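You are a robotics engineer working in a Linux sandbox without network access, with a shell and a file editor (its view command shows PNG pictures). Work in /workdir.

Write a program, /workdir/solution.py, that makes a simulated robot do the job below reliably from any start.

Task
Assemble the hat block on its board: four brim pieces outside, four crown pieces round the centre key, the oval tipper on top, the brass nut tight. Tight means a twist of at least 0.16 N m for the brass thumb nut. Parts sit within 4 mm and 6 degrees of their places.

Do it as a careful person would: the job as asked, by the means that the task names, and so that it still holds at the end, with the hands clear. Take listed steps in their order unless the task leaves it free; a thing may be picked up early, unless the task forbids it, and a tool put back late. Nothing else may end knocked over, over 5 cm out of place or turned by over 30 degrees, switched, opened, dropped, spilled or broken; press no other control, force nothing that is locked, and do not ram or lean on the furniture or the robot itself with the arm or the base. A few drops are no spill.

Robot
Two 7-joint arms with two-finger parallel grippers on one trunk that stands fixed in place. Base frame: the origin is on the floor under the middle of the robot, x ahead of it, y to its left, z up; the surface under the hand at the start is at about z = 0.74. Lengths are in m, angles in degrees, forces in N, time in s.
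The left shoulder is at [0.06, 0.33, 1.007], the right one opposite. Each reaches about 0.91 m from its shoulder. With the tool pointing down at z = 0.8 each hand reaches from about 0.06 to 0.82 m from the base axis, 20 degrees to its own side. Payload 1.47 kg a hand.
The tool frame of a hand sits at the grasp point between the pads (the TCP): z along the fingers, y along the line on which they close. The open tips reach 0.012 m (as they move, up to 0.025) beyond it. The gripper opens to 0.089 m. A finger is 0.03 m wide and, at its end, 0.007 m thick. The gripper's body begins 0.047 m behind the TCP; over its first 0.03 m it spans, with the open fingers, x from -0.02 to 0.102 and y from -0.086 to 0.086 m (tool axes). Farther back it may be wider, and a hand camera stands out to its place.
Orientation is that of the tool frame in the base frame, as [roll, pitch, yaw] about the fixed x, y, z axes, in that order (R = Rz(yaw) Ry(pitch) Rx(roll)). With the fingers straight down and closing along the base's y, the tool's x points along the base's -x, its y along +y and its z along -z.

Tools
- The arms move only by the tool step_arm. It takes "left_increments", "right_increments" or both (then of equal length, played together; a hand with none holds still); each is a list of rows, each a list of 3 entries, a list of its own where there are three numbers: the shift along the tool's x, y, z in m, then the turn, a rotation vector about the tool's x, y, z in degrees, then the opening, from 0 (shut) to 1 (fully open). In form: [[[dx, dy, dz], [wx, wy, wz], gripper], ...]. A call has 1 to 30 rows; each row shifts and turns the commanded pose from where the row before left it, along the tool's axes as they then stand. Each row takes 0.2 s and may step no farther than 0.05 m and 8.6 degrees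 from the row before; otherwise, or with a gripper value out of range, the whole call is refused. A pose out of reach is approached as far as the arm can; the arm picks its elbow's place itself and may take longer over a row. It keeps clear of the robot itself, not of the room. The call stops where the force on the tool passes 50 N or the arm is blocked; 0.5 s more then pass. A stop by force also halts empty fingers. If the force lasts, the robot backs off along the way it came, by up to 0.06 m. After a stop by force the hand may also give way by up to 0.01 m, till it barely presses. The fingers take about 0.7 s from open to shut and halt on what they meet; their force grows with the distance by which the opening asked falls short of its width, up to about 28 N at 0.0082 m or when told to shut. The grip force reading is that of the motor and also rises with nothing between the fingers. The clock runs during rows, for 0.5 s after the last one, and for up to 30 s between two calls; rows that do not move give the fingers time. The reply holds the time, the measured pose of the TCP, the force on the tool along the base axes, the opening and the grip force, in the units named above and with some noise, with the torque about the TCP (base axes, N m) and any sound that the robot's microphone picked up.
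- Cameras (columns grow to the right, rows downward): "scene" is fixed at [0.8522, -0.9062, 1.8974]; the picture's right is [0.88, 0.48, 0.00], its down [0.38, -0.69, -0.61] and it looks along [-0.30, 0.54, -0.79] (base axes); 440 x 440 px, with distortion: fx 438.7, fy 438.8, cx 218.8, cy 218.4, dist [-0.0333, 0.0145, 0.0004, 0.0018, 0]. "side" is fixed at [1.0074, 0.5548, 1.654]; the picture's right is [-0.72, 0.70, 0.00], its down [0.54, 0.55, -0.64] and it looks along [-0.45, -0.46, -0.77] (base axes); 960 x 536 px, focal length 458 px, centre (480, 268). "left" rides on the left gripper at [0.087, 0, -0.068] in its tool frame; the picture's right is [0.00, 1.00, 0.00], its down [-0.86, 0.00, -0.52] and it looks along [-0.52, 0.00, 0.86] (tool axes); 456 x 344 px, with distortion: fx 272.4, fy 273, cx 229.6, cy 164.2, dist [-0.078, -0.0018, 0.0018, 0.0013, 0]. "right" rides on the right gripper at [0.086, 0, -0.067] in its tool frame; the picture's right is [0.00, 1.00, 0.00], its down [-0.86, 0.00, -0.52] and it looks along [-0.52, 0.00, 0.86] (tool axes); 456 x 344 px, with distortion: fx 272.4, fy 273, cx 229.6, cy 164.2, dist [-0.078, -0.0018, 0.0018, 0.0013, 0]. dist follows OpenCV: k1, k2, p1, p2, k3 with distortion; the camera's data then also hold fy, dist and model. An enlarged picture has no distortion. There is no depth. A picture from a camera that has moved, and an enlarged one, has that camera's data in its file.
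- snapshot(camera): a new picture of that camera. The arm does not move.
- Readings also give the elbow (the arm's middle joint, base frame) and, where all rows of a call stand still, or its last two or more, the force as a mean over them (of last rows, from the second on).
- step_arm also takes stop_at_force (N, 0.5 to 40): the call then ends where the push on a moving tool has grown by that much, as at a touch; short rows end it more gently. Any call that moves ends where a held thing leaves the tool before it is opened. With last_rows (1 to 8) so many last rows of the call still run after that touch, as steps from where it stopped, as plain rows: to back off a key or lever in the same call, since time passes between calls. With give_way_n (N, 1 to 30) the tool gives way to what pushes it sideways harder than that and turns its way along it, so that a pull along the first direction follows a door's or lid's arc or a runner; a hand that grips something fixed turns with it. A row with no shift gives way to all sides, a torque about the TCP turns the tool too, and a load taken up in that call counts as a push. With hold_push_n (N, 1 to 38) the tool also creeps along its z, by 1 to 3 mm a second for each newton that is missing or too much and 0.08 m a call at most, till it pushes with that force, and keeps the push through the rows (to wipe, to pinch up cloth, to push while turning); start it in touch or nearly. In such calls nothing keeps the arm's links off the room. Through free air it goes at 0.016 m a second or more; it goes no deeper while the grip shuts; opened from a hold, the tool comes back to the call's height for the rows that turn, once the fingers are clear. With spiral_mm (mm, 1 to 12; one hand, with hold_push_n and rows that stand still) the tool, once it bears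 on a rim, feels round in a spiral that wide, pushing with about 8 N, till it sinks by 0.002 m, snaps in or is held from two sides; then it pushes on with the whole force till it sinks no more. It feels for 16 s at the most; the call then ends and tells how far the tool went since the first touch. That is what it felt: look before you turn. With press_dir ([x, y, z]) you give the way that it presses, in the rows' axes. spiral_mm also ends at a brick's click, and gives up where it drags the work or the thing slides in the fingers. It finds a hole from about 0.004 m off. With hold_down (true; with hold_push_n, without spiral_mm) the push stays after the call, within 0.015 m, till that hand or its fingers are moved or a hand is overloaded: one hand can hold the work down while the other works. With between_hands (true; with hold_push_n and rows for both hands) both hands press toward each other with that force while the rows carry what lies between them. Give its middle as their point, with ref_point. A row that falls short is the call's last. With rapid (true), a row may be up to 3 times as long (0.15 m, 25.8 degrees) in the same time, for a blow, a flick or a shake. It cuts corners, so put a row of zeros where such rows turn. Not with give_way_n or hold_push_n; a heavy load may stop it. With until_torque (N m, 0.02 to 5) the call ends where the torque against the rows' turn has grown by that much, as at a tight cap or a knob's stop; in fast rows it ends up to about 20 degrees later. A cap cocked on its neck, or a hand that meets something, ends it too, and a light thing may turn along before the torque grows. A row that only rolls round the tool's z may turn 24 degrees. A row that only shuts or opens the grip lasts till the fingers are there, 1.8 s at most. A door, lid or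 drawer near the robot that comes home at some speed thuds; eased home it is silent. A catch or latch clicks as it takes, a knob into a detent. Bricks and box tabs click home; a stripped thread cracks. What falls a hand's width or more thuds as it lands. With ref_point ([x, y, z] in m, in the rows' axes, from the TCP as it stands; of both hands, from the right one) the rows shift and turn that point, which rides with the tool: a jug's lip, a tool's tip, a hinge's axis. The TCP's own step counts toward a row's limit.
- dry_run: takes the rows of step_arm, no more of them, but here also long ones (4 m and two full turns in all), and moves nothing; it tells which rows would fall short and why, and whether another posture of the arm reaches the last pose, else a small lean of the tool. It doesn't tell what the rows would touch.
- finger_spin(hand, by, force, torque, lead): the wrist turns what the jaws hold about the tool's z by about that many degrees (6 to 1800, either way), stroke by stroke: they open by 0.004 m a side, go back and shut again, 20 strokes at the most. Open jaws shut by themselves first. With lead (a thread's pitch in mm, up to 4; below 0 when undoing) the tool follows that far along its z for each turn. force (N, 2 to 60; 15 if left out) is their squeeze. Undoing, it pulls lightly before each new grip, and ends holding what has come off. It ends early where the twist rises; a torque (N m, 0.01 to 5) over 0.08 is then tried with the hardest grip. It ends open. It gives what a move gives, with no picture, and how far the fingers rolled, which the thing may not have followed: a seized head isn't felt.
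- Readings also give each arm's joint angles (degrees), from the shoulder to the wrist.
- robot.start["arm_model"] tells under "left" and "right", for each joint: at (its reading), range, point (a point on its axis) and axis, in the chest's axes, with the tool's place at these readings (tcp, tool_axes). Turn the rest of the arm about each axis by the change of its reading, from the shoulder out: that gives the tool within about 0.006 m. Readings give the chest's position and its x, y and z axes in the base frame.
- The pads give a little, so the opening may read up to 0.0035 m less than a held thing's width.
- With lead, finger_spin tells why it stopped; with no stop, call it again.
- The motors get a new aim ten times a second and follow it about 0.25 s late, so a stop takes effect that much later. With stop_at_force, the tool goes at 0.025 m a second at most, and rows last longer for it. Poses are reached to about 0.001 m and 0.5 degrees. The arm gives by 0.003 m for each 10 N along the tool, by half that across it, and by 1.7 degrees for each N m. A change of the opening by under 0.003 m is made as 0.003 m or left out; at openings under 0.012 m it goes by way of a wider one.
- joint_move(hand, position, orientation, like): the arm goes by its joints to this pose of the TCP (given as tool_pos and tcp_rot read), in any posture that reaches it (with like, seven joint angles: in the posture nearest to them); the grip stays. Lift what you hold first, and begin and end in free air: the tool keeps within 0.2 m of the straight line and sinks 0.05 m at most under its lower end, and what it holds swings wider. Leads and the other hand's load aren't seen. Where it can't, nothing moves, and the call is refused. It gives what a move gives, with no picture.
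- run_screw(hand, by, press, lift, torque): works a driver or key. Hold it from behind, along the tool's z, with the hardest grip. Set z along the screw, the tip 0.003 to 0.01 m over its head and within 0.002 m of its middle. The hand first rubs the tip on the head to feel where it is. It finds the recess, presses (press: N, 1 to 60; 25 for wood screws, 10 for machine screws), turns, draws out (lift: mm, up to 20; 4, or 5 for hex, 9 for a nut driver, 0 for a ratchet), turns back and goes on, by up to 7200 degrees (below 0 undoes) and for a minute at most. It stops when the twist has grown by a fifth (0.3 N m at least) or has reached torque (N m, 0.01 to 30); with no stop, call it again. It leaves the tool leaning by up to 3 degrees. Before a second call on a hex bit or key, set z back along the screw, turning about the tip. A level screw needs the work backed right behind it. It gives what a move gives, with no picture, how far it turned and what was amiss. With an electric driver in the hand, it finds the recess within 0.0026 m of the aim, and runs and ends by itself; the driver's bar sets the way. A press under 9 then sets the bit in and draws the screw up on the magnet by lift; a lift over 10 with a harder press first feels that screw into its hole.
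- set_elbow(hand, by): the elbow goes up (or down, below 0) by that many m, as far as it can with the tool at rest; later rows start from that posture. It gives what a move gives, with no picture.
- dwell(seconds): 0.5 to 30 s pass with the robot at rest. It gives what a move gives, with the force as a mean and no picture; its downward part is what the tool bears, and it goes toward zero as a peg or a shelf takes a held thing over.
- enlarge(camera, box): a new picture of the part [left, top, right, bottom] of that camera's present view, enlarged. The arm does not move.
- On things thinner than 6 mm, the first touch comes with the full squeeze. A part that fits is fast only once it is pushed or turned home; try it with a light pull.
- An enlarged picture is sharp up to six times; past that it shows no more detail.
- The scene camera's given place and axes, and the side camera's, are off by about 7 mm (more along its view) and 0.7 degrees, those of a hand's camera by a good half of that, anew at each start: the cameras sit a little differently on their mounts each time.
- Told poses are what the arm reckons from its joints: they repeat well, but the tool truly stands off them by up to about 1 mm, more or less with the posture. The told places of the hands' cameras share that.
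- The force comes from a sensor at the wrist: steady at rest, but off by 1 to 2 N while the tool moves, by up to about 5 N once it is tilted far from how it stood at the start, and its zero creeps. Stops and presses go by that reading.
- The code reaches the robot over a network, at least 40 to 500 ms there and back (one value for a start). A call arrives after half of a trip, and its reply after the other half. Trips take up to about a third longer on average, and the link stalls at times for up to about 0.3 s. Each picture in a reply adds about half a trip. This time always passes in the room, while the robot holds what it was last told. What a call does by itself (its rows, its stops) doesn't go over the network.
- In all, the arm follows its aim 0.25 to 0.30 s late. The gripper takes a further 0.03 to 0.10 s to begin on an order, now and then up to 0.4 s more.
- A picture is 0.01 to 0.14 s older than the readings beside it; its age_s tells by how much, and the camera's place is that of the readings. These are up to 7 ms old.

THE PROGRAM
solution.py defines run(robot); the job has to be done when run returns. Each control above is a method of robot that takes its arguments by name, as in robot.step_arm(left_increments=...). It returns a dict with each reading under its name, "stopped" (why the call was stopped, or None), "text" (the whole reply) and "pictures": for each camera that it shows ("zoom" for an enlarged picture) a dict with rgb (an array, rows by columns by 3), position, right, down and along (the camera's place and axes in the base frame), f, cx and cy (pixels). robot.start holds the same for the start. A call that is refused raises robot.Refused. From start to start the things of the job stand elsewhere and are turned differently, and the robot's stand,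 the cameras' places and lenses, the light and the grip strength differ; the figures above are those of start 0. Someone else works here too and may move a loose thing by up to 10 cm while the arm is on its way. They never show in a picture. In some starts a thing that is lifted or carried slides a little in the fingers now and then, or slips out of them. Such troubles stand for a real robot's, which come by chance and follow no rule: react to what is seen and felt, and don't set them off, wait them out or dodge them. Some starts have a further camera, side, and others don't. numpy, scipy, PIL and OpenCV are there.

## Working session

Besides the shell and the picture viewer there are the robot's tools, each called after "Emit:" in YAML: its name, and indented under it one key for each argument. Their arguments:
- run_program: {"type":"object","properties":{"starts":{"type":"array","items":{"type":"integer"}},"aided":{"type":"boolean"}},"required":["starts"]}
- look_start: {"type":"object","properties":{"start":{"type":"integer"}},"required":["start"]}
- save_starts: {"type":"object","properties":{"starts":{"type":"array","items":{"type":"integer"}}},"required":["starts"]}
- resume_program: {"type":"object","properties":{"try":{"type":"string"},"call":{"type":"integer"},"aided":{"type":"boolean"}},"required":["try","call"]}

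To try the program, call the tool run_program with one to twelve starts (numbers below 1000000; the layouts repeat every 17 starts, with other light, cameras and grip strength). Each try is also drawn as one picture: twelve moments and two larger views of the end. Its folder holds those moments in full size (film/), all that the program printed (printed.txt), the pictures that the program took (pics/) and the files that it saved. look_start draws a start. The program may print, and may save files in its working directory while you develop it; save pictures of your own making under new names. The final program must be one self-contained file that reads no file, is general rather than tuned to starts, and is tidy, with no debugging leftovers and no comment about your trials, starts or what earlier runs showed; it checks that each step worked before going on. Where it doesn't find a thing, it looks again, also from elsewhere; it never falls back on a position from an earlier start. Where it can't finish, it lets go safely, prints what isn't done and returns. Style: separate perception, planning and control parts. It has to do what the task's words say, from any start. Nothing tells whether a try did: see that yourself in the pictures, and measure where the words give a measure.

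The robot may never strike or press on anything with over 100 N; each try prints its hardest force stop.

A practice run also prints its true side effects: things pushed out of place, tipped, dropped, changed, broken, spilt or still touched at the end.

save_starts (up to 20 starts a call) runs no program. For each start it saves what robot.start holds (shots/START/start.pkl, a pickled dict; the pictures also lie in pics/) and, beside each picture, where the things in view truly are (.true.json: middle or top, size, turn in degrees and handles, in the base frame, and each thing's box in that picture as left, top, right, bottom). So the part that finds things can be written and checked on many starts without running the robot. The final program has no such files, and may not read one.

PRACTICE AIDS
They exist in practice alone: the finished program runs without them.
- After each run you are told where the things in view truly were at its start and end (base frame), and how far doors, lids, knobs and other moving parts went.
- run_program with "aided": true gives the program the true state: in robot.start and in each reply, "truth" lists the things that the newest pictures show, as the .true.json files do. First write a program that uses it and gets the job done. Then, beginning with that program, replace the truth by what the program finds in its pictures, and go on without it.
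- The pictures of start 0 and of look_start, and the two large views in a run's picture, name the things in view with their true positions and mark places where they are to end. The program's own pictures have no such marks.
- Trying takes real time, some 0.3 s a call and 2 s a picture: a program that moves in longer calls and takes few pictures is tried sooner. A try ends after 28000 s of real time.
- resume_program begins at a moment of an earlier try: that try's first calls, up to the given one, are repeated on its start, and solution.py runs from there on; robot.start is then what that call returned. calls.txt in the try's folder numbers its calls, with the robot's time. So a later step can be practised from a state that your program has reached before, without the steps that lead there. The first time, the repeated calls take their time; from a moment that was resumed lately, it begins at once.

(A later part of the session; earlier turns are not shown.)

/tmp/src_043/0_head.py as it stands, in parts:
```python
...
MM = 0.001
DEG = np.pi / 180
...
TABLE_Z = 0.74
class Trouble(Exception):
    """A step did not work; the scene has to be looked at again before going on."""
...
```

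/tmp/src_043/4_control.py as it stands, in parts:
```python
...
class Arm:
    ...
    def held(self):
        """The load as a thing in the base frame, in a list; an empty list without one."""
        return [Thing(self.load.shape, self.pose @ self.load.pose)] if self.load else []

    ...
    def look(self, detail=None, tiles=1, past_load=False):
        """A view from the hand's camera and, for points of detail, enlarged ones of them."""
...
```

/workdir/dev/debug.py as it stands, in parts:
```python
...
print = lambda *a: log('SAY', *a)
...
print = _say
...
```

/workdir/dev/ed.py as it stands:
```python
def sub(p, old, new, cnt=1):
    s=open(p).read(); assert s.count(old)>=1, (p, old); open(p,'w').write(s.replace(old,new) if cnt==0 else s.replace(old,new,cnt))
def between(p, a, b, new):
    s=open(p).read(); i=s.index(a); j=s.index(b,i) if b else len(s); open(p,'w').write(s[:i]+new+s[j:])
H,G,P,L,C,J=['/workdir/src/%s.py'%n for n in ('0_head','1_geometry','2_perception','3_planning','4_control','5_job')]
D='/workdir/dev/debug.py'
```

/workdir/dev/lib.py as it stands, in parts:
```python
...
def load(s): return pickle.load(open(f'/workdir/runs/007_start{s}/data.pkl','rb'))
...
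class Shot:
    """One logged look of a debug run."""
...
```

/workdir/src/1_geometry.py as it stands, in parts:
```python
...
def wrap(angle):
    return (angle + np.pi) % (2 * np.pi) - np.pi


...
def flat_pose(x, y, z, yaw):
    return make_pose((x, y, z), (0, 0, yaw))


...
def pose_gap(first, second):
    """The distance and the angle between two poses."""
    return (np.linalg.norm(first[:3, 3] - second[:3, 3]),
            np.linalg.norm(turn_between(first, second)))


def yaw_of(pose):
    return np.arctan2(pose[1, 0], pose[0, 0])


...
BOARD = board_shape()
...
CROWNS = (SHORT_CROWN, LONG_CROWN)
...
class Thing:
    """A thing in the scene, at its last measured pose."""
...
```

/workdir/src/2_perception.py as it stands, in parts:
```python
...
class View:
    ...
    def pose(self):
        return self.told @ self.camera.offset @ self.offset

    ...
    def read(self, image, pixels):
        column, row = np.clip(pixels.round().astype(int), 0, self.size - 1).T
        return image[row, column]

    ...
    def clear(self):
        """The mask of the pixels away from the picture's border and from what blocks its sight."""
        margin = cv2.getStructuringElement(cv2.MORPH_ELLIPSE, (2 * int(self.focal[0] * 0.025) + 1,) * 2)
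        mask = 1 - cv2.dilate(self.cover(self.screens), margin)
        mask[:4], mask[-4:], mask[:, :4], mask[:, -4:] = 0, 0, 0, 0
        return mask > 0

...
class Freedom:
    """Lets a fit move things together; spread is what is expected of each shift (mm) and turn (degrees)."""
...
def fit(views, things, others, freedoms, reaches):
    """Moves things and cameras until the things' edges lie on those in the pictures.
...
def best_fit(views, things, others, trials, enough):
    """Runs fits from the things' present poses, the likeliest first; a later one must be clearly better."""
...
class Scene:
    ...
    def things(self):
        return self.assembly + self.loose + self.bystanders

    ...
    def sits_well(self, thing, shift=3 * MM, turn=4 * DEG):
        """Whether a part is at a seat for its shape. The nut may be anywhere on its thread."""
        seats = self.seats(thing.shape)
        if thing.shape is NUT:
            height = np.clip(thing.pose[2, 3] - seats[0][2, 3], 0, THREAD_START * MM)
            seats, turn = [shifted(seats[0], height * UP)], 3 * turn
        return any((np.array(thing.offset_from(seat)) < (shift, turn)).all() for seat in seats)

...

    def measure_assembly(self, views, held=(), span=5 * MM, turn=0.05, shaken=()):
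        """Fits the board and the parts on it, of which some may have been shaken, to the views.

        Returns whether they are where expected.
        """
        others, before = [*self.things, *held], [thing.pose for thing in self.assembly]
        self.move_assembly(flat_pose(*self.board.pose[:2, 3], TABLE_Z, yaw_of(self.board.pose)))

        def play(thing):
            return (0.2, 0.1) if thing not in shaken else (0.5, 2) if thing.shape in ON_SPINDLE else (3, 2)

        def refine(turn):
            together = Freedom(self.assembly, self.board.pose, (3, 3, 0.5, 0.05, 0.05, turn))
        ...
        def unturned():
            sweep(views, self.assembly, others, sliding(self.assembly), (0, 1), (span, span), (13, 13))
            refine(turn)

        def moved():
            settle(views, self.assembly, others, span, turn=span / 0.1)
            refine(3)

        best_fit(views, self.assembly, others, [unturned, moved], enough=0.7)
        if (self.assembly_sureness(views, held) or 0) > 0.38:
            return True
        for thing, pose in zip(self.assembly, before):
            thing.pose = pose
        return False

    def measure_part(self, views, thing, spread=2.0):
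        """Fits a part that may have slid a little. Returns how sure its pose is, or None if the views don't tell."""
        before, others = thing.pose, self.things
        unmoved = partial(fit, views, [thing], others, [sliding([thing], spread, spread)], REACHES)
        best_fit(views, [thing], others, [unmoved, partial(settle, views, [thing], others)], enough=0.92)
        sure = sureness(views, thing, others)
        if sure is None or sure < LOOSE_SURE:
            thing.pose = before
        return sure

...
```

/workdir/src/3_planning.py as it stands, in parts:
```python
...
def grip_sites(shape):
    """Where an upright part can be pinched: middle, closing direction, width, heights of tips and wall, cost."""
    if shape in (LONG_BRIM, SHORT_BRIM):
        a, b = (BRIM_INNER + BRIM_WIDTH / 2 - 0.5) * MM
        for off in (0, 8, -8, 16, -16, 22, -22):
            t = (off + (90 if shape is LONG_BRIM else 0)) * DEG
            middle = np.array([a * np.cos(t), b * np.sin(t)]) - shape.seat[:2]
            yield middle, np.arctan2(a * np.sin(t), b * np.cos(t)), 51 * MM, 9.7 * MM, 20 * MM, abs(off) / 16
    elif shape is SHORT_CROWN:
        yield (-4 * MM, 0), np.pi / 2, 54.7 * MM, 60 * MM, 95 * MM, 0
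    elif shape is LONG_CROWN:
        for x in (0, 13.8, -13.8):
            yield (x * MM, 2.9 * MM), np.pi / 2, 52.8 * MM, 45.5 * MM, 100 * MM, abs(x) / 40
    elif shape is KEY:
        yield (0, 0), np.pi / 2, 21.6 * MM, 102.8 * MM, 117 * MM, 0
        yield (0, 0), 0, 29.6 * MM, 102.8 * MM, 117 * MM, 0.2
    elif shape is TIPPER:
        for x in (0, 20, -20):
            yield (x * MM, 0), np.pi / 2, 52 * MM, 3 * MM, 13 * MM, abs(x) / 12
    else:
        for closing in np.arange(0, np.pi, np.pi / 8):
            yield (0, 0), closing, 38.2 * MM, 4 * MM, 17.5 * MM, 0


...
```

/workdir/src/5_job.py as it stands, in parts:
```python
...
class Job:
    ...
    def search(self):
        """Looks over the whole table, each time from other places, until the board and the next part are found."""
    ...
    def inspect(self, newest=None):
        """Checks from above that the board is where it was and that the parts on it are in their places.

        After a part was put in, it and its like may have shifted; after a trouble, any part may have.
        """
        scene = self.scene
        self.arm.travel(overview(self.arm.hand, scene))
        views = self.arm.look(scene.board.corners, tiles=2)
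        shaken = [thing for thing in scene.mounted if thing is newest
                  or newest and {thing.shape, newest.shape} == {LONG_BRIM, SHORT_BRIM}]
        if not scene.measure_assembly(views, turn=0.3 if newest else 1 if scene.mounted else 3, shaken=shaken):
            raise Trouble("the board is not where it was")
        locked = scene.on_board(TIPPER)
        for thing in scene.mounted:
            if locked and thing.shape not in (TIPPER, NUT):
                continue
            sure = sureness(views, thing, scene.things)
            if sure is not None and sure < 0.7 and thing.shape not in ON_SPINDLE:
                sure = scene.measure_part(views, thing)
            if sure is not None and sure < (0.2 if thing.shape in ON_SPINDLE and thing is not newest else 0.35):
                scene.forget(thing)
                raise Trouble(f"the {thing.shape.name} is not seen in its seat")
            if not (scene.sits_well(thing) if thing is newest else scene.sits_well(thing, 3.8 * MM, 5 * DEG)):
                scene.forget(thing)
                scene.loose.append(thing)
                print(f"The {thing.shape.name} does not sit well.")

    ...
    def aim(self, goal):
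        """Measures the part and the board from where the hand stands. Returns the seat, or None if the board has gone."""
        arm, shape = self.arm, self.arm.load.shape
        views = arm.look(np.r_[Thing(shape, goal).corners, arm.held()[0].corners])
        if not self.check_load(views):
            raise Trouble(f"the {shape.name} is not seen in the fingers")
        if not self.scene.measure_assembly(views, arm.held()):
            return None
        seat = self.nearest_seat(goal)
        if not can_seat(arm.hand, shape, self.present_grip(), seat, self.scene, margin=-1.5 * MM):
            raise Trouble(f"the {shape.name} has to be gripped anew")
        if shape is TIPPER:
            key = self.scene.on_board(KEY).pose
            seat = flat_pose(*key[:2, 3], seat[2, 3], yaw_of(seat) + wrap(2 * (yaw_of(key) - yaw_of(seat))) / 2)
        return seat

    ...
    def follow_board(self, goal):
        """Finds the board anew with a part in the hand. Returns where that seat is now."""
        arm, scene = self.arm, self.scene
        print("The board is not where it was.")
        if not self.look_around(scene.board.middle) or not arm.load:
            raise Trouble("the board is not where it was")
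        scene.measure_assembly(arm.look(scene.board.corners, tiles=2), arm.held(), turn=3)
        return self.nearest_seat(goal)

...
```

```bash
cd /workdir && python3 - <<'EOF'
exec(open('/workdir/dev/ed.py').read())
sub(L, "for x in (0, 13.8, -13.8):", "for x in (0, 8.3, -8.3):")
sub(P, """        best_fit(views, self.assembly, others, [unturned, moved], enough=0.7)
""", """        best_fit(views, self.assembly, others, [unturned, moved] if turn else [unturned], enough=0.7)
""")
sub(P, """    def measure_assembly(self, views, held=(), span=5 * MM, turn=0.05, shaken=()):
        \"\"\"Fits the board and the parts on it, of which some may have been shaken, to the views.

        Returns whether they are where expected.
""", """    def measure_assembly(self, views, held=(), span=5 * MM, turn=0, shaken=()):
        \"\"\"Fits the board and the parts on it, of which some may have been shaken, to the views.

        Only views of the whole board can tell its turn. Returns whether it is where it was expected.
""")
sub(P, """    def measure_part(self, views, thing, spread=2.0):""", """    def align_board(self, views, held=()):
        \"\"\"Measures the board's turn by its lips alone, while no crown piece hides them.\"\"\"
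        if any(thing.shape in CROWNS for thing in self.mounted):
            return
        others, place, trials = [*self.things[1:], *held], self.board.pose[:3, 3], []
        for rise, turn in itertools.product((-1 * MM, 0.5 * MM, 2 * MM), (0, -2 * DEG, 2 * DEG)):
            board = Thing(BOARD, flat_pose(*place[:2], TABLE_Z + rise, yaw_of(self.board.pose) + turn))
            fit(views, [board], others, [Freedom([board], board.pose, (3, 3, 1, 0.05, 0.05, 3))], (2, 1.2, 0.8, 0.8))
            trials.append((support(views, [board], others) or 0, yaw_of(board.pose)))
        share, yaw = max(trials)
        if share > 0.5:
            self.board.pose = flat_pose(*place, yaw)

    def measure_part(self, views, thing, spread=2.0):""")
EOF
cat > dev/t16.py <<'EOF'
# board-only yaw at each overview
exec(open('/workdir/dev/lib.py').read())
_s=support; L=[]
def support(*a):
    r=_s(*a); L.append(r or 0); return r
for pre in sys.argv[1:]:
  for r in sorted(glob.glob(f'/workdir/runs/{pre}*')):
    if not os.path.exists(r+'/views.pkl'): continue
    out=[]
    for e in pickle.load(open(r+'/views.pkl','rb')):
        if len(e[7])!=5 or len(e)!=11 or sum(m for n,p,m in e[9])>4: continue
        s=Shot(e); sc=s.scene; tb=[t for t in s.truth if t['name']=='block board']; held=[s.held] if s.held else []
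        if not tb: continue
        ty=tb[0]['yaw']*DEG; err=lambda: wrap(2*(yaw_of(sc.board.pose)-ty))/2/DEG
        sc.measure_assembly(s.views,held,turn=3 if held or not sc.mounted else .3,shaken=sc.mounted[-1:]); a=err(); L.clear(); t0=time.time()
        sc.align_board(s.views,held); t=time.time()-t0
        out.append('%d%s:%.1f>%.1f(%.2f)'%(len(sc.mounted),'h'*len(held),a,err(),max(L,default=0)))
    print(r[-12:],' '.join(out[:9]),'%.1fs'%t,flush=True)
EOF
export OMP_NUM_THREADS=1 OPENBLAS_NUM_THREADS=1; (python3 dev/t16.py 049 041 > /tmp/a.txt & python3 dev/t16.py 042 023 > /tmp/b.txt; wait); cat /tmp/a.txt /tmp/b.txt
```

```text
049_start122 0:2.4>0.6(0.77) 1:0.9>0.7(0.76) 2:0.9>0.5(0.76) 3:0.9>0.6(0.75) 4:0.6>0.4(0.75) 1.0s
049_start123 0:0.1>0.1(0.87) 0:-0.6>0.0(0.70) 1:-0.2>-0.0(0.71) 2:-0.2>-0.0(0.71) 3:0.0>0.1(0.71) 4:0.1>0.1(0.69) 1.0s
049_start124 0:0.2>0.1(0.85) 1:0.1>0.2(0.78) 2:0.1>0.0(0.78) 3:-0.0>0.1(0.76) 4:0.0>0.1(0.74) 1.0s
049_start125 0:-0.0>-0.0(0.88) 1:0.0>0.1(0.81) 1:0.0>0.0(0.80) 2:0.0>-0.0(0.80) 3:-2.0>0.2(0.80) 4:-2.1>-0.0(0.78) 4:-2.1>-0.2(0.86) 1.0s
049_start126 0:0.9>-0.4(0.85) 1:0.0>-0.0(0.86) 2:0.0>-0.0(0.84) 3:-0.1>0.0(0.83) 4:0.1>0.0(0.84) 1.0s
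049_start127 0:-0.3>-0.2(0.74) 0:0.0>0.0(0.82) 1:0.0>0.0(0.79) 2:0.0>0.1(0.80) 3:-0.1>-0.1(0.81) 4:-0.0>-0.1(0.80) 0.9s
041_start100 0:0.4>0.4(0.81) 1:0.4>0.4(0.84) 2:0.4>0.4(0.85) 3:0.4>0.6(0.85) 4:0.5>0.5(0.84) 1.0s
041_start101 0:-0.3>-0.3(0.82) 0:-0.0>-0.0(0.81) 1:-0.1>-0.1(0.82) 2:-0.1>-0.1(0.79) 3:0.0>-0.0(0.80) 4:-0.1>-0.1(0.79) 0.9s
041_start102 0:0.2>0.2(0.80) 1:0.4>0.4(0.85) 2:0.4>0.4(0.83) 3:0.4>0.3(0.83) 4:0.3>0.3(0.82) 1.0s
041_start103 0:-0.2>-0.2(0.67) 1:0.1>0.1(0.80) 1:0.2>0.2(0.80) 2:0.2>0.2(0.78) 3:0.2>0.1(0.79) 4:0.2>0.1(0.79) 1.0s
041_start104 0:-0.4>-0.4(0.76) 1:-0.2>-0.2(0.87) 2:-0.3>-0.3(0.86) 3:-0.3>-0.4(0.86) 4:-0.3>-0.4(0.86) 1.0s
041_start105 0:0.5>0.5(0.81) 0:0.6>0.6(0.74) 1:0.7>0.7(0.74) 2:0.7>0.7(0.73) 2:0.7>0.7(0.73) 3:0.8>0.5(0.74) 4:0.7>0.4(0.73) 1.0s
041_start106 0:0.0>0.0(0.82) 1:0.0>0.0(0.78) 2:-0.1>-0.1(0.78) 3:-0.1>-0.1(0.78) 4:-0.2>0.2(0.77) 1.0s
041_start107 0:1.8>0.1(0.84) 1:1.0>0.3(0.69) 1:0.2>0.2(0.69) 2:0.5>-0.0(0.70) 3:0.5>0.3(0.69) 4:0.2>0.3(0.69) 1.0s
041_start108 0:-0.1>-0.1(0.83) 1:-0.1>-0.1(0.87) 2:-0.0>-0.0(0.86) 3:-0.1>-0.1(0.86) 4:-0.1>-0.1(0.85) 1.0s
041_start109 0:-0.2>-0.2(0.86) 1:-0.1>-0.1(0.87) 1:0.1>0.1(0.88) 1:-0.0>-0.0(0.87) 2:0.0>0.0(0.85) 3:0.0>0.0(0.84) 4:0.1>-0.0(0.85) 1.1s
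041_start110 0:0.0>0.0(0.82) 0:-0.0>-0.0(0.84) 1:0.1>0.1(0.83) 2:0.1>0.1(0.83) 3:0.1>0.1(0.83) 4:0.1>-0.1(0.83) 1.0s
041_start111 0:0.2>0.2(0.85) 1:0.3>0.4(0.82) 2:0.3>0.3(0.81) 3:0.3>0.3(0.80) 4:0.3>0.3(0.81) 1.0s
042_start112 0:0.3>-0.3(0.65) 0:-0.2>-0.2(0.76) 1:-0.2>-0.2(0.76) 1:-0.2>-0.2(0.76) 2:-0.1>-0.1(0.74) 2:-0.2>-0.1(0.75) 3:-0.1>-0.2(0.74) 4:-0.1>-0.4(0.73) 1.0s
042_start113 0:0.2>0.2(0.86) 1:0.3>0.3(0.83) 1:0.2>0.2(0.84) 2:0.3>0.3(0.82) 3:0.4>0.3(0.82) 4:0.3>0.3(0.82) 1.0s
042_start114 0:-0.4>-0.4(0.86) 1:-0.3>-0.3(0.84) 2:-0.3>-0.3(0.84) 3:-0.3>-0.3(0.83) 4:-0.3>-0.4(0.83) 1.0s
042_start115 0:-0.0>-0.0(0.88) 1:0.0>0.0(0.83) 2:0.0>0.1(0.82) 3:0.1>0.2(0.83) 4:0.4>0.1(0.83) 1.0s
042_start116 0:-0.1>-0.1(0.88) 0:-0.1>-0.2(0.88) 0:-0.1>-0.1(0.88) 1:0.0>0.0(0.86) 1:-0.0>-0.1(0.86) 2:-0.0>-0.1(0.86) 3:-0.1>-0.1(0.85) 4:-0.1>-0.1(0.85) 1.1s
042_start117 0:0.5>0.5(0.76) 0:0.3>0.3(0.82) 1:0.5>0.5(0.81) 2:0.4>0.5(0.81) 3:0.5>0.4(0.79) 4:0.4>0.4(0.80) 1.0s
042_start118 0:0.1>0.1(0.76) 0:-0.2>-0.2(0.81) 1:-0.1>-0.0(0.82) 2:0.1>0.1(0.79) 2:-0.1>-0.1(0.80) 3:0.0>-0.1(0.80) 4:-0.1>-0.2(0.79) 1.0s
042_start119 0:0.3>0.3(0.88) 1:0.3>0.3(0.85) 1:0.4>0.3(0.85) 2:0.4>0.4(0.84) 2:0.4>0.4(0.84) 3:0.3>0.2(0.83) 4:0.2>0.2(0.84) 1:0.1>0.1(0.87) 1:0.2>0.2(0.87) 1.0s
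042_start120 0:-0.1>-0.1(0.85) 0:-0.0>-0.0(0.87) 1:-0.1>-0.1(0.87) 1:-0.0>-0.0(0.87) 2:-0.0>-0.1(0.85) 2:-0.1>-0.1(0.85) 3:-0.1>0.0(0.85) 4:-0.1>-0.2(0.85) 1.0s
042_start121 0:-0.3>-0.3(0.88) 0:-0.2>-0.2(0.87) 1:-0.2>-0.2(0.87) 1:-0.3>-0.3(0.87) 1:-0.3>-0.3(0.87) 2:-0.2>-0.2(0.85) 3:-0.2>-0.3(0.85) 4:-0.3>-0.3(0.85) 4:-0.3>-0.2(0.85) 1.0s
s/023_start0 0:0.2>0.3(0.70) 1:0.3>0.3(0.81) 2:0.3>0.3(0.80) 3:0.4>0.3(0.79) 1.1s
s/023_start1 0:-0.1>-0.1(0.82) 1:-0.0>-0.0(0.87) 2:-0.0>-0.1(0.86) 3:-0.1>-0.2(0.85) 4:-0.0>-0.1(0.87) 1.1s
/023_start10 0:0.7>-0.3(0.81) 1:-0.1>-0.2(0.87) 2:-0.2>-0.2(0.85) 3:-0.2>-0.2(0.86) 4:-0.3>-0.2(0.84) 1.0s
/023_start11 0:0.3>0.3(0.88) 1:0.3>0.3(0.83) 2:0.5>0.6(0.83) 2:0.5>0.5(0.82) 3:0.5>0.4(0.83) 4:0.4>0.3(0.82) 1.0s
/023_start13 0:-0.2>-0.2(0.79) 1:0.2>0.2(0.70) 1:0.2>0.2(0.70) 2:0.3>0.1(0.71) 3:0.3>0.1(0.70) 4:0.3>0.1(0.69) 1.0s
/023_start15 0:0.8>0.5(0.80) 1:0.7>0.7(0.71) 2:0.6>0.6(0.72) 3:0.6>0.5(0.72) 4:0.6>0.5(0.71) 1.0s
/023_start16 0:-0.4>-0.4(0.86) 1:-0.1>-0.1(0.86) 2:-0.0>-0.0(0.84) 3:0.0>-0.1(0.85) 3:0.0>-0.1(0.86) 4:0.0>-0.0(0.84) 1.0s
s/023_start2 0:-0.4>-0.4(0.82) 1:-0.2>-0.2(0.84) 2:-0.2>-0.2(0.82) 3:-0.2>-0.2(0.83) 4:-0.2>-0.3(0.83) 1.0s
s/023_start5 0:0.5>0.5(0.86) 1:0.0>-0.0(0.83) 2:0.0>0.1(0.82) 3:0.0>0.2(0.81) 4:0.0>0.1(0.80) 1.0s
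s/023_start8 0:-0.2>-0.2(0.86) 1:0.0>0.1(0.73) 2:0.1>0.1(0.74) 3:0.1>0.1(0.72) 4:0.0>-0.0(0.72) 1.1s
```

```bash
cd /workdir && python3 - <<'EOF'
import glob,re,numpy as np
S=[];F=[];D=[]
for f in sorted(glob.glob('/workdir/runs/0[2-4]*/printed.txt')):
    L=open(f).read().split('\n'); prev=None; boards=[]
    for i,l in enumerate(L):
        m=re.search(r'asm (True|False) ([\d.]+) \[ *([-\d.]+) +([-\d.]+) +([-\d.]+) *\] ([-\d.]+)',l)
        if m:
            p=np.array([float(m[k]) for k in (3,4,6)])
            if ' held ' in L[i-1]:
                if m[1]=='True':
                    S.append(float(m[2]))
                    if prev is not None:
                        d=np.hypot(*(p-prev)[:2]); D.append(d)
                        if d>3 or abs(p[2]-prev[2])>.3 or float(m[2])<.52: print(f.split('/')[-2],l[:60],'d %.1f dy %.1f'%(d,p[2]-prev[2]))
                else: F.append(float(m[2]))
            prev=p
        m=re.search(r'TRUE board \[([-\d.]+), ([-\d.]+)\] ([-\d.]+)',l)
        if m:
            b=np.array([float(x) for x in m.groups()])
            if boards and np.hypot(*(b-boards[-1])[:2])>.002: print('   MOVE',f.split('/')[-2],((b-boards[-1])*[1e3,1e3,1]).round())
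            boards.append(b)
print(np.percentile(S,[0,1,5,50]),len(S),sorted(F),np.percentile(D,[50,95,99]))
EOF
```

```text
023_start15 [68 125]   asm True 0.47 [479.6 134.  740.3] 173.80  cpu 0.1 d 1.9 dy 0.0
041_start107 [68 134]   asm True 0.51 [477.  145.7 740.8] -1.17  cpu 0.1 d 1.3 dy 0.0
042_start120 [333 626]   asm True 0.80 [537.2  72.3 740.3] 92.90 (1.1 0.3 d 3.0 dy 0.0
044_start202 [68 135]   asm True 0.51 [477.1 134.2 740.2] 173.58  cpu 0.1 d 3.3 dy 0.0
044_start202 [221 382]   asm True 0.81 [480.1 132.5 740.7] 173.50 (0.7 0. d 3.4 dy -0.0
049_start125 [183 293]   asm True 0.75 [501.  -20.7 740.8] 88.26 (-0.2 -0 d 0.2 dy -1.8
[0.47 0.54 0.65 0.81] 1067 [] [0.50990195 1.79607776 2.40416306]
```

```bash
cd /workdir && python3 - <<'EOF'
exec(open('/workdir/dev/ed.py').read())
sub(J, """            raise Trouble("the board is not where it was")
        locked =""", """            raise Trouble("the board is not where it was")
        scene.align_board(views)
        locked =""")
sub(J, "scene.sits_well(thing, 3.8 * MM, 5 * DEG)", "scene.sits_well(thing, 3.4 * MM, 5 * DEG)")
sub(J, """        arm, shape = self.arm, self.arm.load.shape
        views = arm.look(np.r_""", """        arm, shape, board = self.arm, self.arm.load.shape, self.scene.board.pose
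        views = arm.look(np.r_""")
sub(J, """        if not self.scene.measure_assembly(views, arm.held()):
            return None""", """        if not self.scene.measure_assembly(views, arm.held()) or pose_gap(board, self.scene.board.pose)[0] > 4.5 * MM:
            return None""")
sub(J, """        scene.measure_assembly(arm.look(scene.board.corners, tiles=2), arm.held(), turn=3)
""", """        views = arm.look(scene.board.corners, tiles=2)
        scene.measure_assembly(views, arm.held(), turn=3)
        scene.align_board(views, arm.held())
""")
EOF
cat dev/t4.py; sed -n 1,40p dev/t9.py
```

```text
exec(open('/workdir/dev/lib.py').read())
def scene_of(s):
    st=pickle.load(open(f'/workdir/shots/{s}/start.pkl','rb')); T={}
    import json
    for f in glob.glob(f'/workdir/shots/{s}/pics/*.true.json'):
        j=json.load(open(f)); j=j if isinstance(j,list) else [v for v in j.values() if isinstance(v,list)][0]
        for t in j: T[(t['name'],tuple(t['centre']))]=t
    sc=Scene(); sc.add(true_things(T.values()))
    if not sc.bystanders: sc.add([Thing(HAT,flat_pose(sc.board.pose[0,3]+.33,sc.board.pose[1,3],.74,0))])
    return sc
def describe(m):
    y,t=split_turn(m.grip.pose); return '%s %s c%.1f p%.0f r%.0f at(%.0f,%.0f) o%.0f %s'%(m.thing.shape.name[:9],m.hand[0],m.grip.cost,t[1]/DEG,t[0]/DEG,*(m.grip.pose[:2,3]*1e3),m.opening*1e3,'' if m.seating else 'FETCH%s'%m.goal[:2,3].round(2))
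def play(sc,verbose=True):
    out=[]; t0=time.time()
    for shape in PARTS:
        for k in range(3):
            th=[t for t in sc.loose if t.shape is shape]
            m=next(filter(None,possible_moves(sc,shape,Counter())),None)
            if not m: out.append('FAIL '+shape.name); sc.loose.remove(th[0]); sc.mounted.append(Thing(shape,sc.free_seats(shape)[0])); break
            if verbose or m.grip.cost>1.2 or not m.seating: out.append(describe(m))
            m.thing.pose=m.goal
            if m.seating: sc.loose.remove(m.thing); sc.mounted.append(m.thing); break
    return '%.0fs '%(time.time()-t0)+' | '.join(out)
if __name__=='__main__':
    for s in map(int,sys.argv[1:]): print(s,play(scene_of(s),s==0),flush=True)
import sys, pickle, time
exec(open('/workdir/dev/lib.py').read())
SH = {s.name: s for s in (BOARD, HAT, *PARTS)}
def state(path):
    d = pickle.load(open(path, 'rb')); sc = Scene(); un = lambda L: [Thing(SH[n], p) for n, p in L]
    sc.board = Thing(BOARD, d['board']); sc.mounted, sc.loose, sc.bystanders, sc.haunts = un(d['mounted']), un(d['loose']), un(d['by']), d['haunts']
    return sc
def mv(m):
    if m is None: return 'None'
    if isinstance(m, Stroke): return 'STROKE %s %s %s slant %.0f to %s' % (m.thing.shape.name, *m.means, slant_of(m.legs[0][1][0]) / DEG, m.legs[-1][1][-1][:3, 3].round(3))
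    return '%s %s c%.1f slant %.0f %s lean %.0f->%.0f' % (m.thing.shape.name, m.hand, m.grip.cost, slant_of(m.thing.pose @ m.grip.pose) / DEG, m.goal[:2, 3].round(2), lean_of(m.thing.pose) / DEG, lean_of(m.goal) / DEG)
if __name__ == '__main__':
  for p in sys.argv[1:]:
    sc = state(p)
    for t in [t for t in sc.loose if not t.standing]:
        t0 = time.time()
        print(p[-22:], t.shape.name, t.middle.round(2), '|', mv(plan_tipping(sc, t, Counter(), False)), '|', mv(plan_shift(sc, t, Counter(), False)), '|', mv(plan_dragging(sc, t, Counter())), '%.1f' % (time.time() - t0))
```

```bash
cd /workdir && ls && ls dev src && wc -l src/*.py && cat dev/build.sh && cat dev/t4.py
```

```text
all_truth.txt
dev
m1.png
m2.png
pics
runs
shots
solution.py
src
start0
dev:
base.py
build.sh
col.py
debug.py
dm.py
drop.sh
ed.py
exp1.py
exp2.py
fit0.py
flip.sh
g1.py
g2.py
g3.py
g4.py
g5.py
g6.py
g7.py
g8.py
g9.py
gather.py
held.sh
k_state0376.pkl
lib.py
mont.py
pb.pkl
pc.pkl
pk.py
show.sh
slip.sh
sum.sh
t1.py
t10.py
t11.py
t12.py
t13.py
t14.py
t15.py
t16.py
t2.py
t3.py
t4.py
t5.py
t6.py
t7.py
t8.py
t9.py
v.sh
var.sh
x_drop.py
x_flip.py
x_nut.py
x_one.py
x_slip.py
x_stroke.py
x_tip.py
x_var.py
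x_yaw.py

src:
0_head.py
1_geometry.py
2_perception.py
3_planning.py
4_control.py
5_job.py
    35 src/0_head.py
   383 src/1_geometry.py
   839 src/2_perception.py
   587 src/3_planning.py
   227 src/4_control.py
   420 src/5_job.py
  2491 total
#!/bin/sh
# build.sh [debug [state.pkl [hand]]]: concatenates src/ into solution.py
cd /workdir; cat src/*.py > solution.py
[ "$1" = debug ] && { echo "_RESUME, _STOCK = '$2', '$3'" >> solution.py; cat dev/debug.py >> solution.py; }
python3 -c "import solution" && rm -rf __pycache__
exec(open('/workdir/dev/lib.py').read())
def scene_of(s):
    st=pickle.load(open(f'/workdir/shots/{s}/start.pkl','rb')); T={}
    import json
    for f in glob.glob(f'/workdir/shots/{s}/pics/*.true.json'):
        j=json.load(open(f)); j=j if isinstance(j,list) else [v for v in j.values() if isinstance(v,list)][0]
        for t in j: T[(t['name'],tuple(t['centre']))]=t
    sc=Scene(); sc.add(true_things(T.values()))
    if not sc.bystanders: sc.add([Thing(HAT,flat_pose(sc.board.pose[0,3]+.33,sc.board.pose[1,3],.74,0))])
    return sc
def describe(m):
    y,t=split_turn(m.grip.pose); return '%s %s c%.1f p%.0f r%.0f at(%.0f,%.0f) o%.0f %s'%(m.thing.shape.name[:9],m.hand[0],m.grip.cost,t[1]/DEG,t[0]/DEG,*(m.grip.pose[:2,3]*1e3),m.opening*1e3,'' if m.seating else 'FETCH%s'%m.goal[:2,3].round(2))
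def play(sc,verbose=True):
    out=[]; t0=time.time()
    for shape in PARTS:
        for k in range(3):
            th=[t for t in sc.loose if t.shape is shape]
            m=next(filter(None,possible_moves(sc,shape,Counter())),None)
            if not m: out.append('FAIL '+shape.name); sc.loose.remove(th[0]); sc.mounted.append(Thing(shape,sc.free_seats(shape)[0])); break
            if verbose or m.grip.cost>1.2 or not m.seating: out.append(describe(m))
            m.thing.pose=m.goal
            if m.seating: sc.loose.remove(m.thing); sc.mounted.append(m.thing); break
    return '%.0fs '%(time.time()-t0)+' | '.join(out)
if __name__=='__main__':
    for s in map(int,sys.argv[1:]): print(s,play(scene_of(s),s==0),flush=True)
```

```bash
cd /workdir && cat src/0_head.py src/1_geometry.py
```

```text
"""Assembles the hat block: brim pieces, crown pieces, centre key, tipper and thumb nut.

The file has five parts: geometry (models of the things and of the gripper), perception
(finding and measuring them in pictures), planning (grips, paths and viewpoints), control
(moving the arms) and the job itself. Lengths are in metres and poses are 4x4 matrices.
"""
import copy
import itertools
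from collections import Counter
from functools import cached_property, lru_cache, partial

import cv2
import numpy as np
from scipy.ndimage import gaussian_filter1d, uniform_filter
from scipy.spatial import ConvexHull
from scipy.spatial.transform import Rotation

MM = 0.001
DEG = np.pi / 180
UP = np.array([0.0, 0.0, 1.0])
HANDS = ("left", "right")
TABLE_Z = 0.74


class Trouble(Exception):
    """A step did not work; the scene has to be looked at again before going on."""


class Touch(Trouble):
    """The hand or its load met something where the way ought to be free."""


class Impasse(Exception):
    """The job cannot be finished."""


# ======================================================================================
# Geometry
# ======================================================================================

def unit(v):
    return v / np.maximum(np.linalg.norm(v, axis=-1, keepdims=True), 1e-12)


def wrap(angle):
    return (angle + np.pi) % (2 * np.pi) - np.pi


def make_pose(position=(0, 0, 0), turn=(0, 0, 0)):
    """The pose with this position and rotation vector."""
    pose = np.eye(4)
    pose[:3, :3] = cv2.Rodrigues(np.array(turn, float))[0]
    pose[:3, 3] = position
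    return pose


def flat_pose(x, y, z, yaw):
    return make_pose((x, y, z), (0, 0, yaw))


def inverse(pose):
    result = np.eye(4)
    result[:3, :3] = pose[:3, :3].T
    result[:3, 3] = -pose[:3, :3].T @ pose[:3, 3]
    return result


def apply(pose, points):
    return np.asarray(points) @ pose[:3, :3].T + pose[:3, 3]


def shifted(pose, shift):
    return make_pose(shift) @ pose


def turned(pose, turn, pivot):
    """The pose turned by a rotation vector (base axes) about a point."""
    return make_pose(pivot, turn) @ make_pose(-np.asarray(pivot)) @ pose


def turn_between(start, end):
    """The rotation vector, in base axes, that turns one pose's axes into the other's."""
    return Rotation.from_matrix(end[:3, :3] @ start[:3, :3].T).as_rotvec()


def trued(pose):
    """The pose with its axes made square again, so that rounding errors do not build up."""
    return make_pose(pose[:3, 3], turn_between(np.eye(4), pose))


def pose_gap(first, second):
    """The distance and the angle between two poses."""
    return (np.linalg.norm(first[:3, 3] - second[:3, 3]),
            np.linalg.norm(turn_between(first, second)))


def yaw_of(pose):
    return np.arctan2(pose[1, 0], pose[0, 0])


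def lean_of(pose):
    return np.arccos(np.clip(pose[2, 2], -1, 1))


def slant_of(tool):
    return np.pi - lean_of(tool)


def squared(pose):
    """The pose turned the shortest way so that one of its axes is upright."""
    axes = np.r_[pose[:3, :3].T, -pose[:3, :3].T]
    nearest = axes[np.argmax(axes[:, 2])]
    return turned(pose, unit(np.cross(nearest, UP)) * np.arccos(min(nearest[2], 1)), pose[:3, 3])


def tool_pose(position, yaw, pitch=0.0, roll=0.0):
    """A downward tool with its camera side towards yaw; pitch swings the fingers that way."""
    return (make_pose(position, (0, 0, yaw)) @ make_pose(turn=(np.pi, 0, 0))
            @ make_pose(turn=(0, pitch, 0)) @ make_pose(turn=(roll, 0, 0)))


def split_turn(pose):
    """A downward tool's yaw, and the rotation vector (tool axes) that tilts it from upright."""
    axis = np.cross(-UP, pose[:3, 2])
    tilt = make_pose(turn=unit(axis) * np.arctan2(np.linalg.norm(axis), -pose[2, 2]))
    upright = inverse(tilt) @ pose
    return yaw_of(upright), upright[:3, :3].T @ turn_between(np.eye(4), tilt)


def oval(a, b, count=72, span=None, power=2.0):
    """Points on a (super)ellipse, all round or over a span of its parameter."""
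    t = np.linspace(*span, count) if span else np.arange(count) * 2 * np.pi / count
    c, s = np.cos(t), np.sin(t)
    return np.c_[a * np.sign(c) * abs(c) ** (2 / power), b * np.sign(s) * abs(s) ** (2 / power)]


def rectangle(a, b):
    return np.array([[a, b], [-a, b], [-a, -b], [a, -b]], float)


def level(outline, z):
    """An outline given in millimetres, as points in metres at that height."""
    return np.c_[outline, np.full(len(outline), z)] * MM


def loft(rings, below=-UP, above=UP):
    """The edges of a surface through closed rings: both ends and both neighbouring normals."""
    here = np.array(rings)
    ahead = np.roll(here, -1, axis=1)
    sides = unit(np.cross(ahead[1:] - here[:-1], here[1:] - ahead[:-1]))
    size = (1,) + here.shape[1:]
    faces = np.concatenate([np.broadcast_to(below, size), sides, np.broadcast_to(above, size)])
    round_edges = np.stack([here, ahead, faces[:-1], faces[1:]], axis=2)
    up_edges = np.stack([here[:-1], here[1:], sides, np.roll(sides, 1, axis=1)], axis=2)
    return np.r_[round_edges.reshape(-1, 4, 3), up_edges.reshape(-1, 4, 3)]


def split_edges(edges, longest):
    counts = np.ceil(np.linalg.norm(edges[:, 1] - edges[:, 0], axis=1) / longest).astype(int)
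    result = np.repeat(edges, counts, axis=0)
    step = (result[:, 1] - result[:, 0]) / np.repeat(counts, counts)[:, None]
    result[:, 0] += step * np.concatenate([np.arange(count) for count in counts])[:, None]
    result[:, 1] = result[:, 0] + step
    return result


class Solid:
    """A union of convex hulls, for clearances and lines of sight."""

    def __init__(self, clouds, spacing=4 * MM):
        hulls = [ConvexHull(np.reshape(cloud, (-1, 3))) for cloud in clouds]
        self.planes = [np.unique(hull.equations.round(6), axis=0) for hull in hulls]
        self.corners = [hull.points[hull.vertices] for hull in hulls]
        self.vertices = np.concatenate(self.corners)
        self.low, self.high = self.vertices.min(axis=0), self.vertices.max(axis=0)
        self.middle = (self.low + self.high) / 2
        self.radius = np.linalg.norm(self.vertices - self.middle, axis=1).max()
        self.skin = self._skin(hulls, spacing)

    @staticmethod
    def _skin(hulls, spacing):
        points = [hull.points[hull.vertices] for hull in hulls]
        for triangle in (t for hull in hulls for t in hull.points[hull.simplices]):
            count = int(np.ptp(triangle, axis=0).max() / spacing * 1.5) + 1
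            i, j = np.triu_indices(count + 1)
            points.append(np.c_[i, j - i, count - j] @ triangle / count)
        points = np.concatenate(points)
        return points[np.unique(np.round(points / spacing), axis=0, return_index=True)[1]]

    def distance(self, points):
        """How far the points are outside at least; negative inside."""
        return np.min([(points @ p[:, :3].T + p[:, 3]).max(axis=1) for p in self.planes], axis=0)

    def hides(self, points, eye, grow):
        """Which points the solid, grown by a margin, hides from the eye."""
        hidden = np.zeros(len(points), bool)
        rays = points - eye
        miss = np.linalg.norm(np.cross(unit(rays), self.middle - eye), axis=1)
        near = np.flatnonzero(miss < self.radius + max(grow, 0))
        for planes in self.planes if len(near) else ():
            speed = rays[near] @ planes[:, :3].T
            speed[speed == 0] = 1e-12
            crossing = (grow - planes[:, :3] @ eye - planes[:, 3]) / speed
            enters = np.where(speed < 0, crossing, 0).max(axis=1)
            leaves = np.where(speed > 0, crossing, 1).min(axis=1)
            hidden[near] |= np.maximum(enters, 0) < np.minimum(leaves, 1)
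        return hidden


class Shape(Solid):
    """A kind of thing. Its frame is at the middle of its underside, turned as on the board."""

    def __init__(self, name, colour, edges, clouds, seat=(0, 0, 0), period=360):
        super().__init__(clouds)
        self.name, self.colour = name, colour
        self.seat, self.period = np.array(seat) * MM, period * DEG
        self.edges = split_edges(edges, 6 * MM)
        start, end, first, second = self.edges.transpose(1, 0, 2)
        self.creased = (first * second).sum(axis=1) < np.cos(35 * DEG)
        self.convex = (np.cross(first, second) * (end - start)).sum(axis=1) < 1e-9

    def facets(self, count):
        """Points spread over the outside, with the normal at each."""
        points = np.random.default_rng(0).permutation(self.skin)
        normals = unit(np.stack([self.distance(points + step) - self.distance(points - step) for step in np.eye(3) * MM], 1))
        outside = self.distance(points + 2 * MM * normals) > 1.5 * MM
        return points[outside][:count], normals[outside][:count]


FLOOR, LIP_TOP, SPINDLE_TOP = 20.3, 27.3, 154.0
THREAD_START, THREAD_LEAD = 7.7, 1.25
CROWN_PROFILE = ((0, 1.0), (25, 0.998), (50, 0.99), (70, 0.961), (84, 0.901), (94, 0.802), (100, 0.66))
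BRIM_INNER, BRIM_WIDTH = np.array([102.6, 86.6]), 49.9


def board_shape():
    def lip(a, b, width):
        profile = ((width, FLOOR), (width, LIP_TOP - 1), (width - 1, LIP_TOP), (1, LIP_TOP),
                   (0, LIP_TOP - 1), (0, FLOOR))
        rings = [level(oval(a + out, b + out, 96), z) for out, z in profile]
        return loft(rings, below=UP)[:96 * len(rings)]

    def rod(*profile):
        return [level(oval(radius, radius, 24), z) for radius, z in profile]

    spindle = rod((4, FLOOR + 8), (4, SPINDLE_TOP - 1), (3, SPINDLE_TOP))
    edges = np.r_[lip(153.55, 137.55, 4.25)[96:], lip(98, 82, 3.55), loft(spindle)[24:]]
    plate = [level(oval(159, 143, 32), z) for z in (0, LIP_TOP)]
    return Shape("board", "dark", edges, [plate, spindle], period=180)


def brim_shape(name, span, seat):
    def rings(count):
        def band(inset, z):
            outer = oval(*(BRIM_INNER + BRIM_WIDTH - inset), count, span)
            inner = oval(*(BRIM_INNER + inset), count, span)
            return level(np.r_[outer, inner[::-1]] - seat, z)
        return np.array([band(0, 0), band(0, 20), band(3, 23)])

    count = int((span[1] - span[0]) / (14 * DEG)) + 2
    coarse = rings(count)
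    clouds = [coarse[:, [i, i + 1, -1 - i, -2 - i]] for i in range(count - 1)]
    return Shape(name, "red", loft(rings(25)), clouds, (*seat, FLOOR))


def crown_shape(name, outline, seat):
    def rings(count):
        return [level(outline(97 * s, 81 * s, count) - seat, z) for z, s in CROWN_PROFILE]
    return Shape(name, "wood", loft(rings(25)), [rings(11)], (*seat, FLOOR))


def long_crown_outline(a, b, count):
    end = np.arcsin(27.5 / b)
    return oval(a, b, count, (end, np.pi - end))


def short_crown_outline(a, b, count):
    end = np.arcsin(27.35 / b)
    return np.r_[oval(a, b, count // 2, (-end, end)), [[30.5, 27.35], [30.5, -27.35]]]


def key_shape():
    body = [level(rectangle(30, 27), z) for z in (0, 100)]
    tenon = [level(rectangle(14.8, 10.8), z) for z in (100, 117)]
    bore = loft([level(oval(4.6, 4.6, 24), z) for z in (117, 110)], below=UP)[:24]
    edges = np.r_[loft(body), loft(tenon, below=UP), bore]
    return Shape("centre key", "wood", edges, [body, tenon], (0, 0, FLOOR), 180)


def tipper_shape():
    def rings(count):
        profile = ((0, 0), (0, 12.5), (1.8, 17.5), (5.8, 20.9))
        return [level(oval(62 - inset, 26 - inset, count, power=2.66), z) for inset, z in profile]
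    slot = loft([level(rectangle(15.6, 11.6), z) for z in (20.9, 0)], below=UP)[:4]
    return Shape("tipper", "red", np.r_[loft(rings(72)), slot], [rings(20)], (0, 0, FLOOR + 100), 180)


def nut_shape():
    def rings(count):
        profile = ((18.9, 5.9), (18.9, 18), (16.2, 20.3))
        return [level(oval(radius, radius, count), z) for radius, z in profile]
    collar, bore = (loft([level(oval(radius, radius, 24), z) for z in (0, 5.9)])[:24] for radius in (15, 4.2))
    return Shape("thumb nut", "brass", np.r_[loft(rings(48)), collar, bore], [[level(oval(15, 15, 16), 0), *rings(16)]],
                 (0, 0, FLOOR + 121), 10)


def hat_shape():
    brim = [level(oval(132, 132, 20), z) for z in (0, 16)]
    crown = [level(oval(97, 97, 20), z) for z in (0, 106)]
    return Shape("hat", "purple", loft(brim), [brim, crown], period=10)


BOARD = board_shape()
LONG_BRIM = brim_shape("long brim piece", (34.02 * DEG, 145.98 * DEG), (0, 100))
SHORT_BRIM = brim_shape("short brim piece", (-33.48 * DEG, 33.48 * DEG), (120, 0))
SHORT_CROWN = crown_shape("short crown piece", short_crown_outline, (62, 0))
LONG_CROWN = crown_shape("long crown piece", long_crown_outline, (0, 51))
KEY = key_shape()
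TIPPER = tipper_shape()
NUT = nut_shape()
HAT = hat_shape()
PARTS = (LONG_BRIM, LONG_BRIM, SHORT_BRIM, SHORT_BRIM, SHORT_CROWN, SHORT_CROWN,
         LONG_CROWN, LONG_CROWN, KEY, TIPPER, NUT)
CROWNS = (SHORT_CROWN, LONG_CROWN)
TALL = (*CROWNS, KEY)
FLAT_SIDED = (SHORT_CROWN, KEY)
ON_SPINDLE = (KEY, TIPPER, NUT)
TURNABLE = (TIPPER, NUT)

FULL_GAP = 0.089
PAD_HALF_WIDTH = 0.015
CAMERA_IN_TOOL = np.array([0.087, 0.0, -0.068])
CAMERA_LEAN = 31.1 * DEG
CAMERA_SIGHT = np.array([-np.sin(CAMERA_LEAN), 0, np.cos(CAMERA_LEAN)])


def tip_reach(gap):
    """How far the fingertips stand beyond the TCP; they swing forward as they shut."""
    return np.sqrt(0.055 ** 2 - (gap / 2 - 0.009) ** 2) - 0.03004


def gripper_solid(gap):
    return _gripper_solid(round(gap / (2 * MM)) * 2)


@lru_cache(maxsize=None)
def _gripper_solid(gap):
    def slab(*points):
        return np.array([(s * x, y, z) for x, y, z in points for s in (1, -1)]) * MM

    pad, tip = gap / 2, tip_reach(gap * MM) / MM
    bend = (73 + 0.38 * (gap - 55), -53 - 0.2 * (gap - 55))
    pivot = [(7, pad + 31, tip - 56), (7, pad + 22, tip - 66)]
    finger = slab((15.3, pad, tip), (15.3, pad + 7.5, tip), (9.5, pad + 13.5, tip - 9),
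                  (15.3, pad, tip - 39), (15.3, pad + 7.5, tip - 39), *pivot)
    inner_link = slab((14.5, pad + 5, tip - 40), (14.5, pad + 16.5, tip - 42), (14.5, 18, -60), (14.5, 32, -60))
    outer_link = slab(*pivot, (7, *bend), (7, 50, -80))
    palm = np.r_[level(oval(19, 47, 16, power=4), -47), level(oval(22, 52.5, 16, power=4), -56),
                 level(oval(37, 50, 16, power=3), -150)]
    wrist = [level(oval(48, 56, 12), z) for z in (-150, -260)]
    box = [level(rectangle(13, 16) - (42, 0), z) for z in (-79, -122)]
    camera = np.r_[level(rectangle(6, 14) + (96, 0), -62), level(rectangle(19, 14) + (91, 0), -75),
                   level(rectangle(19, 14) + (91, 0), -102)]
    stalk = slab((8, 84, -86), (8, 90, -98), (8, 30, -116), (8, 30, -132))[:, [1, 0, 2]]
    jaws = [part * (1, side, 1) for part in (finger, inner_link, outer_link) for side in (1, -1)]
    solid = Solid(jaws + [palm, wrist, box, camera, stalk], spacing=3 * MM)
    solid.skin = solid.skin[solid.skin[:, 2] > -0.125]
    solid.tips = solid.vertices[solid.vertices[:, 2] > (tip - 1) * MM]
    solid.in_view = solid.corners[:len(jaws) + 1]
    return solid


class Thing:
    """A thing in the scene, at its last measured pose."""

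    def __init__(self, shape, pose):
        self.shape, self.pose = shape, pose

    @property
    def middle(self):
        return apply(self.pose, self.shape.middle)

    @property
    def corners(self):
        return apply(self.pose, self.shape.vertices)

    @property
    def skin(self):
        return apply(self.pose, self.shape.skin)

    @property
    def raised(self):
        """How far its lowest point is above the table."""
        return self.corners[:, 2].min() - TABLE_Z

    @property
    def standing(self):
        return lean_of(self.pose) < 4 * DEG and self.middle[2] < TABLE_Z + self.shape.middle[2] + 4 * MM

    def inverted(self):
        return Thing(self.shape, self.pose @ make_pose(self.shape.high[2] * UP, (np.pi, 0, 0)))

    def offset_from(self, pose):
        """How far the thing's middle is from where that pose would have it, and how far it is turned."""
        turns = np.arange(0, 2 * np.pi - 0.01, self.shape.period)
        angle = min(pose_gap(self.pose, pose @ flat_pose(0, 0, 0, turn))[1] for turn in turns)
        return np.linalg.norm(self.middle - apply(pose, self.shape.middle)), angle

    def distance(self, points, limit=0.03):
        """The least distance of any of the points from the thing, up to a limit."""
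        local = apply(inverse(self.pose), points)
        near = ((local > self.shape.low - limit) & (local < self.shape.high + limit)).all(axis=1)
        return min(limit, self.shape.distance(local[near]).min()) if near.any() else limit

    def hides(self, points, eye, grow):
        to_local = inverse(self.pose)
        return self.shape.hides(apply(to_local, points), apply(to_local, eye), grow)
```

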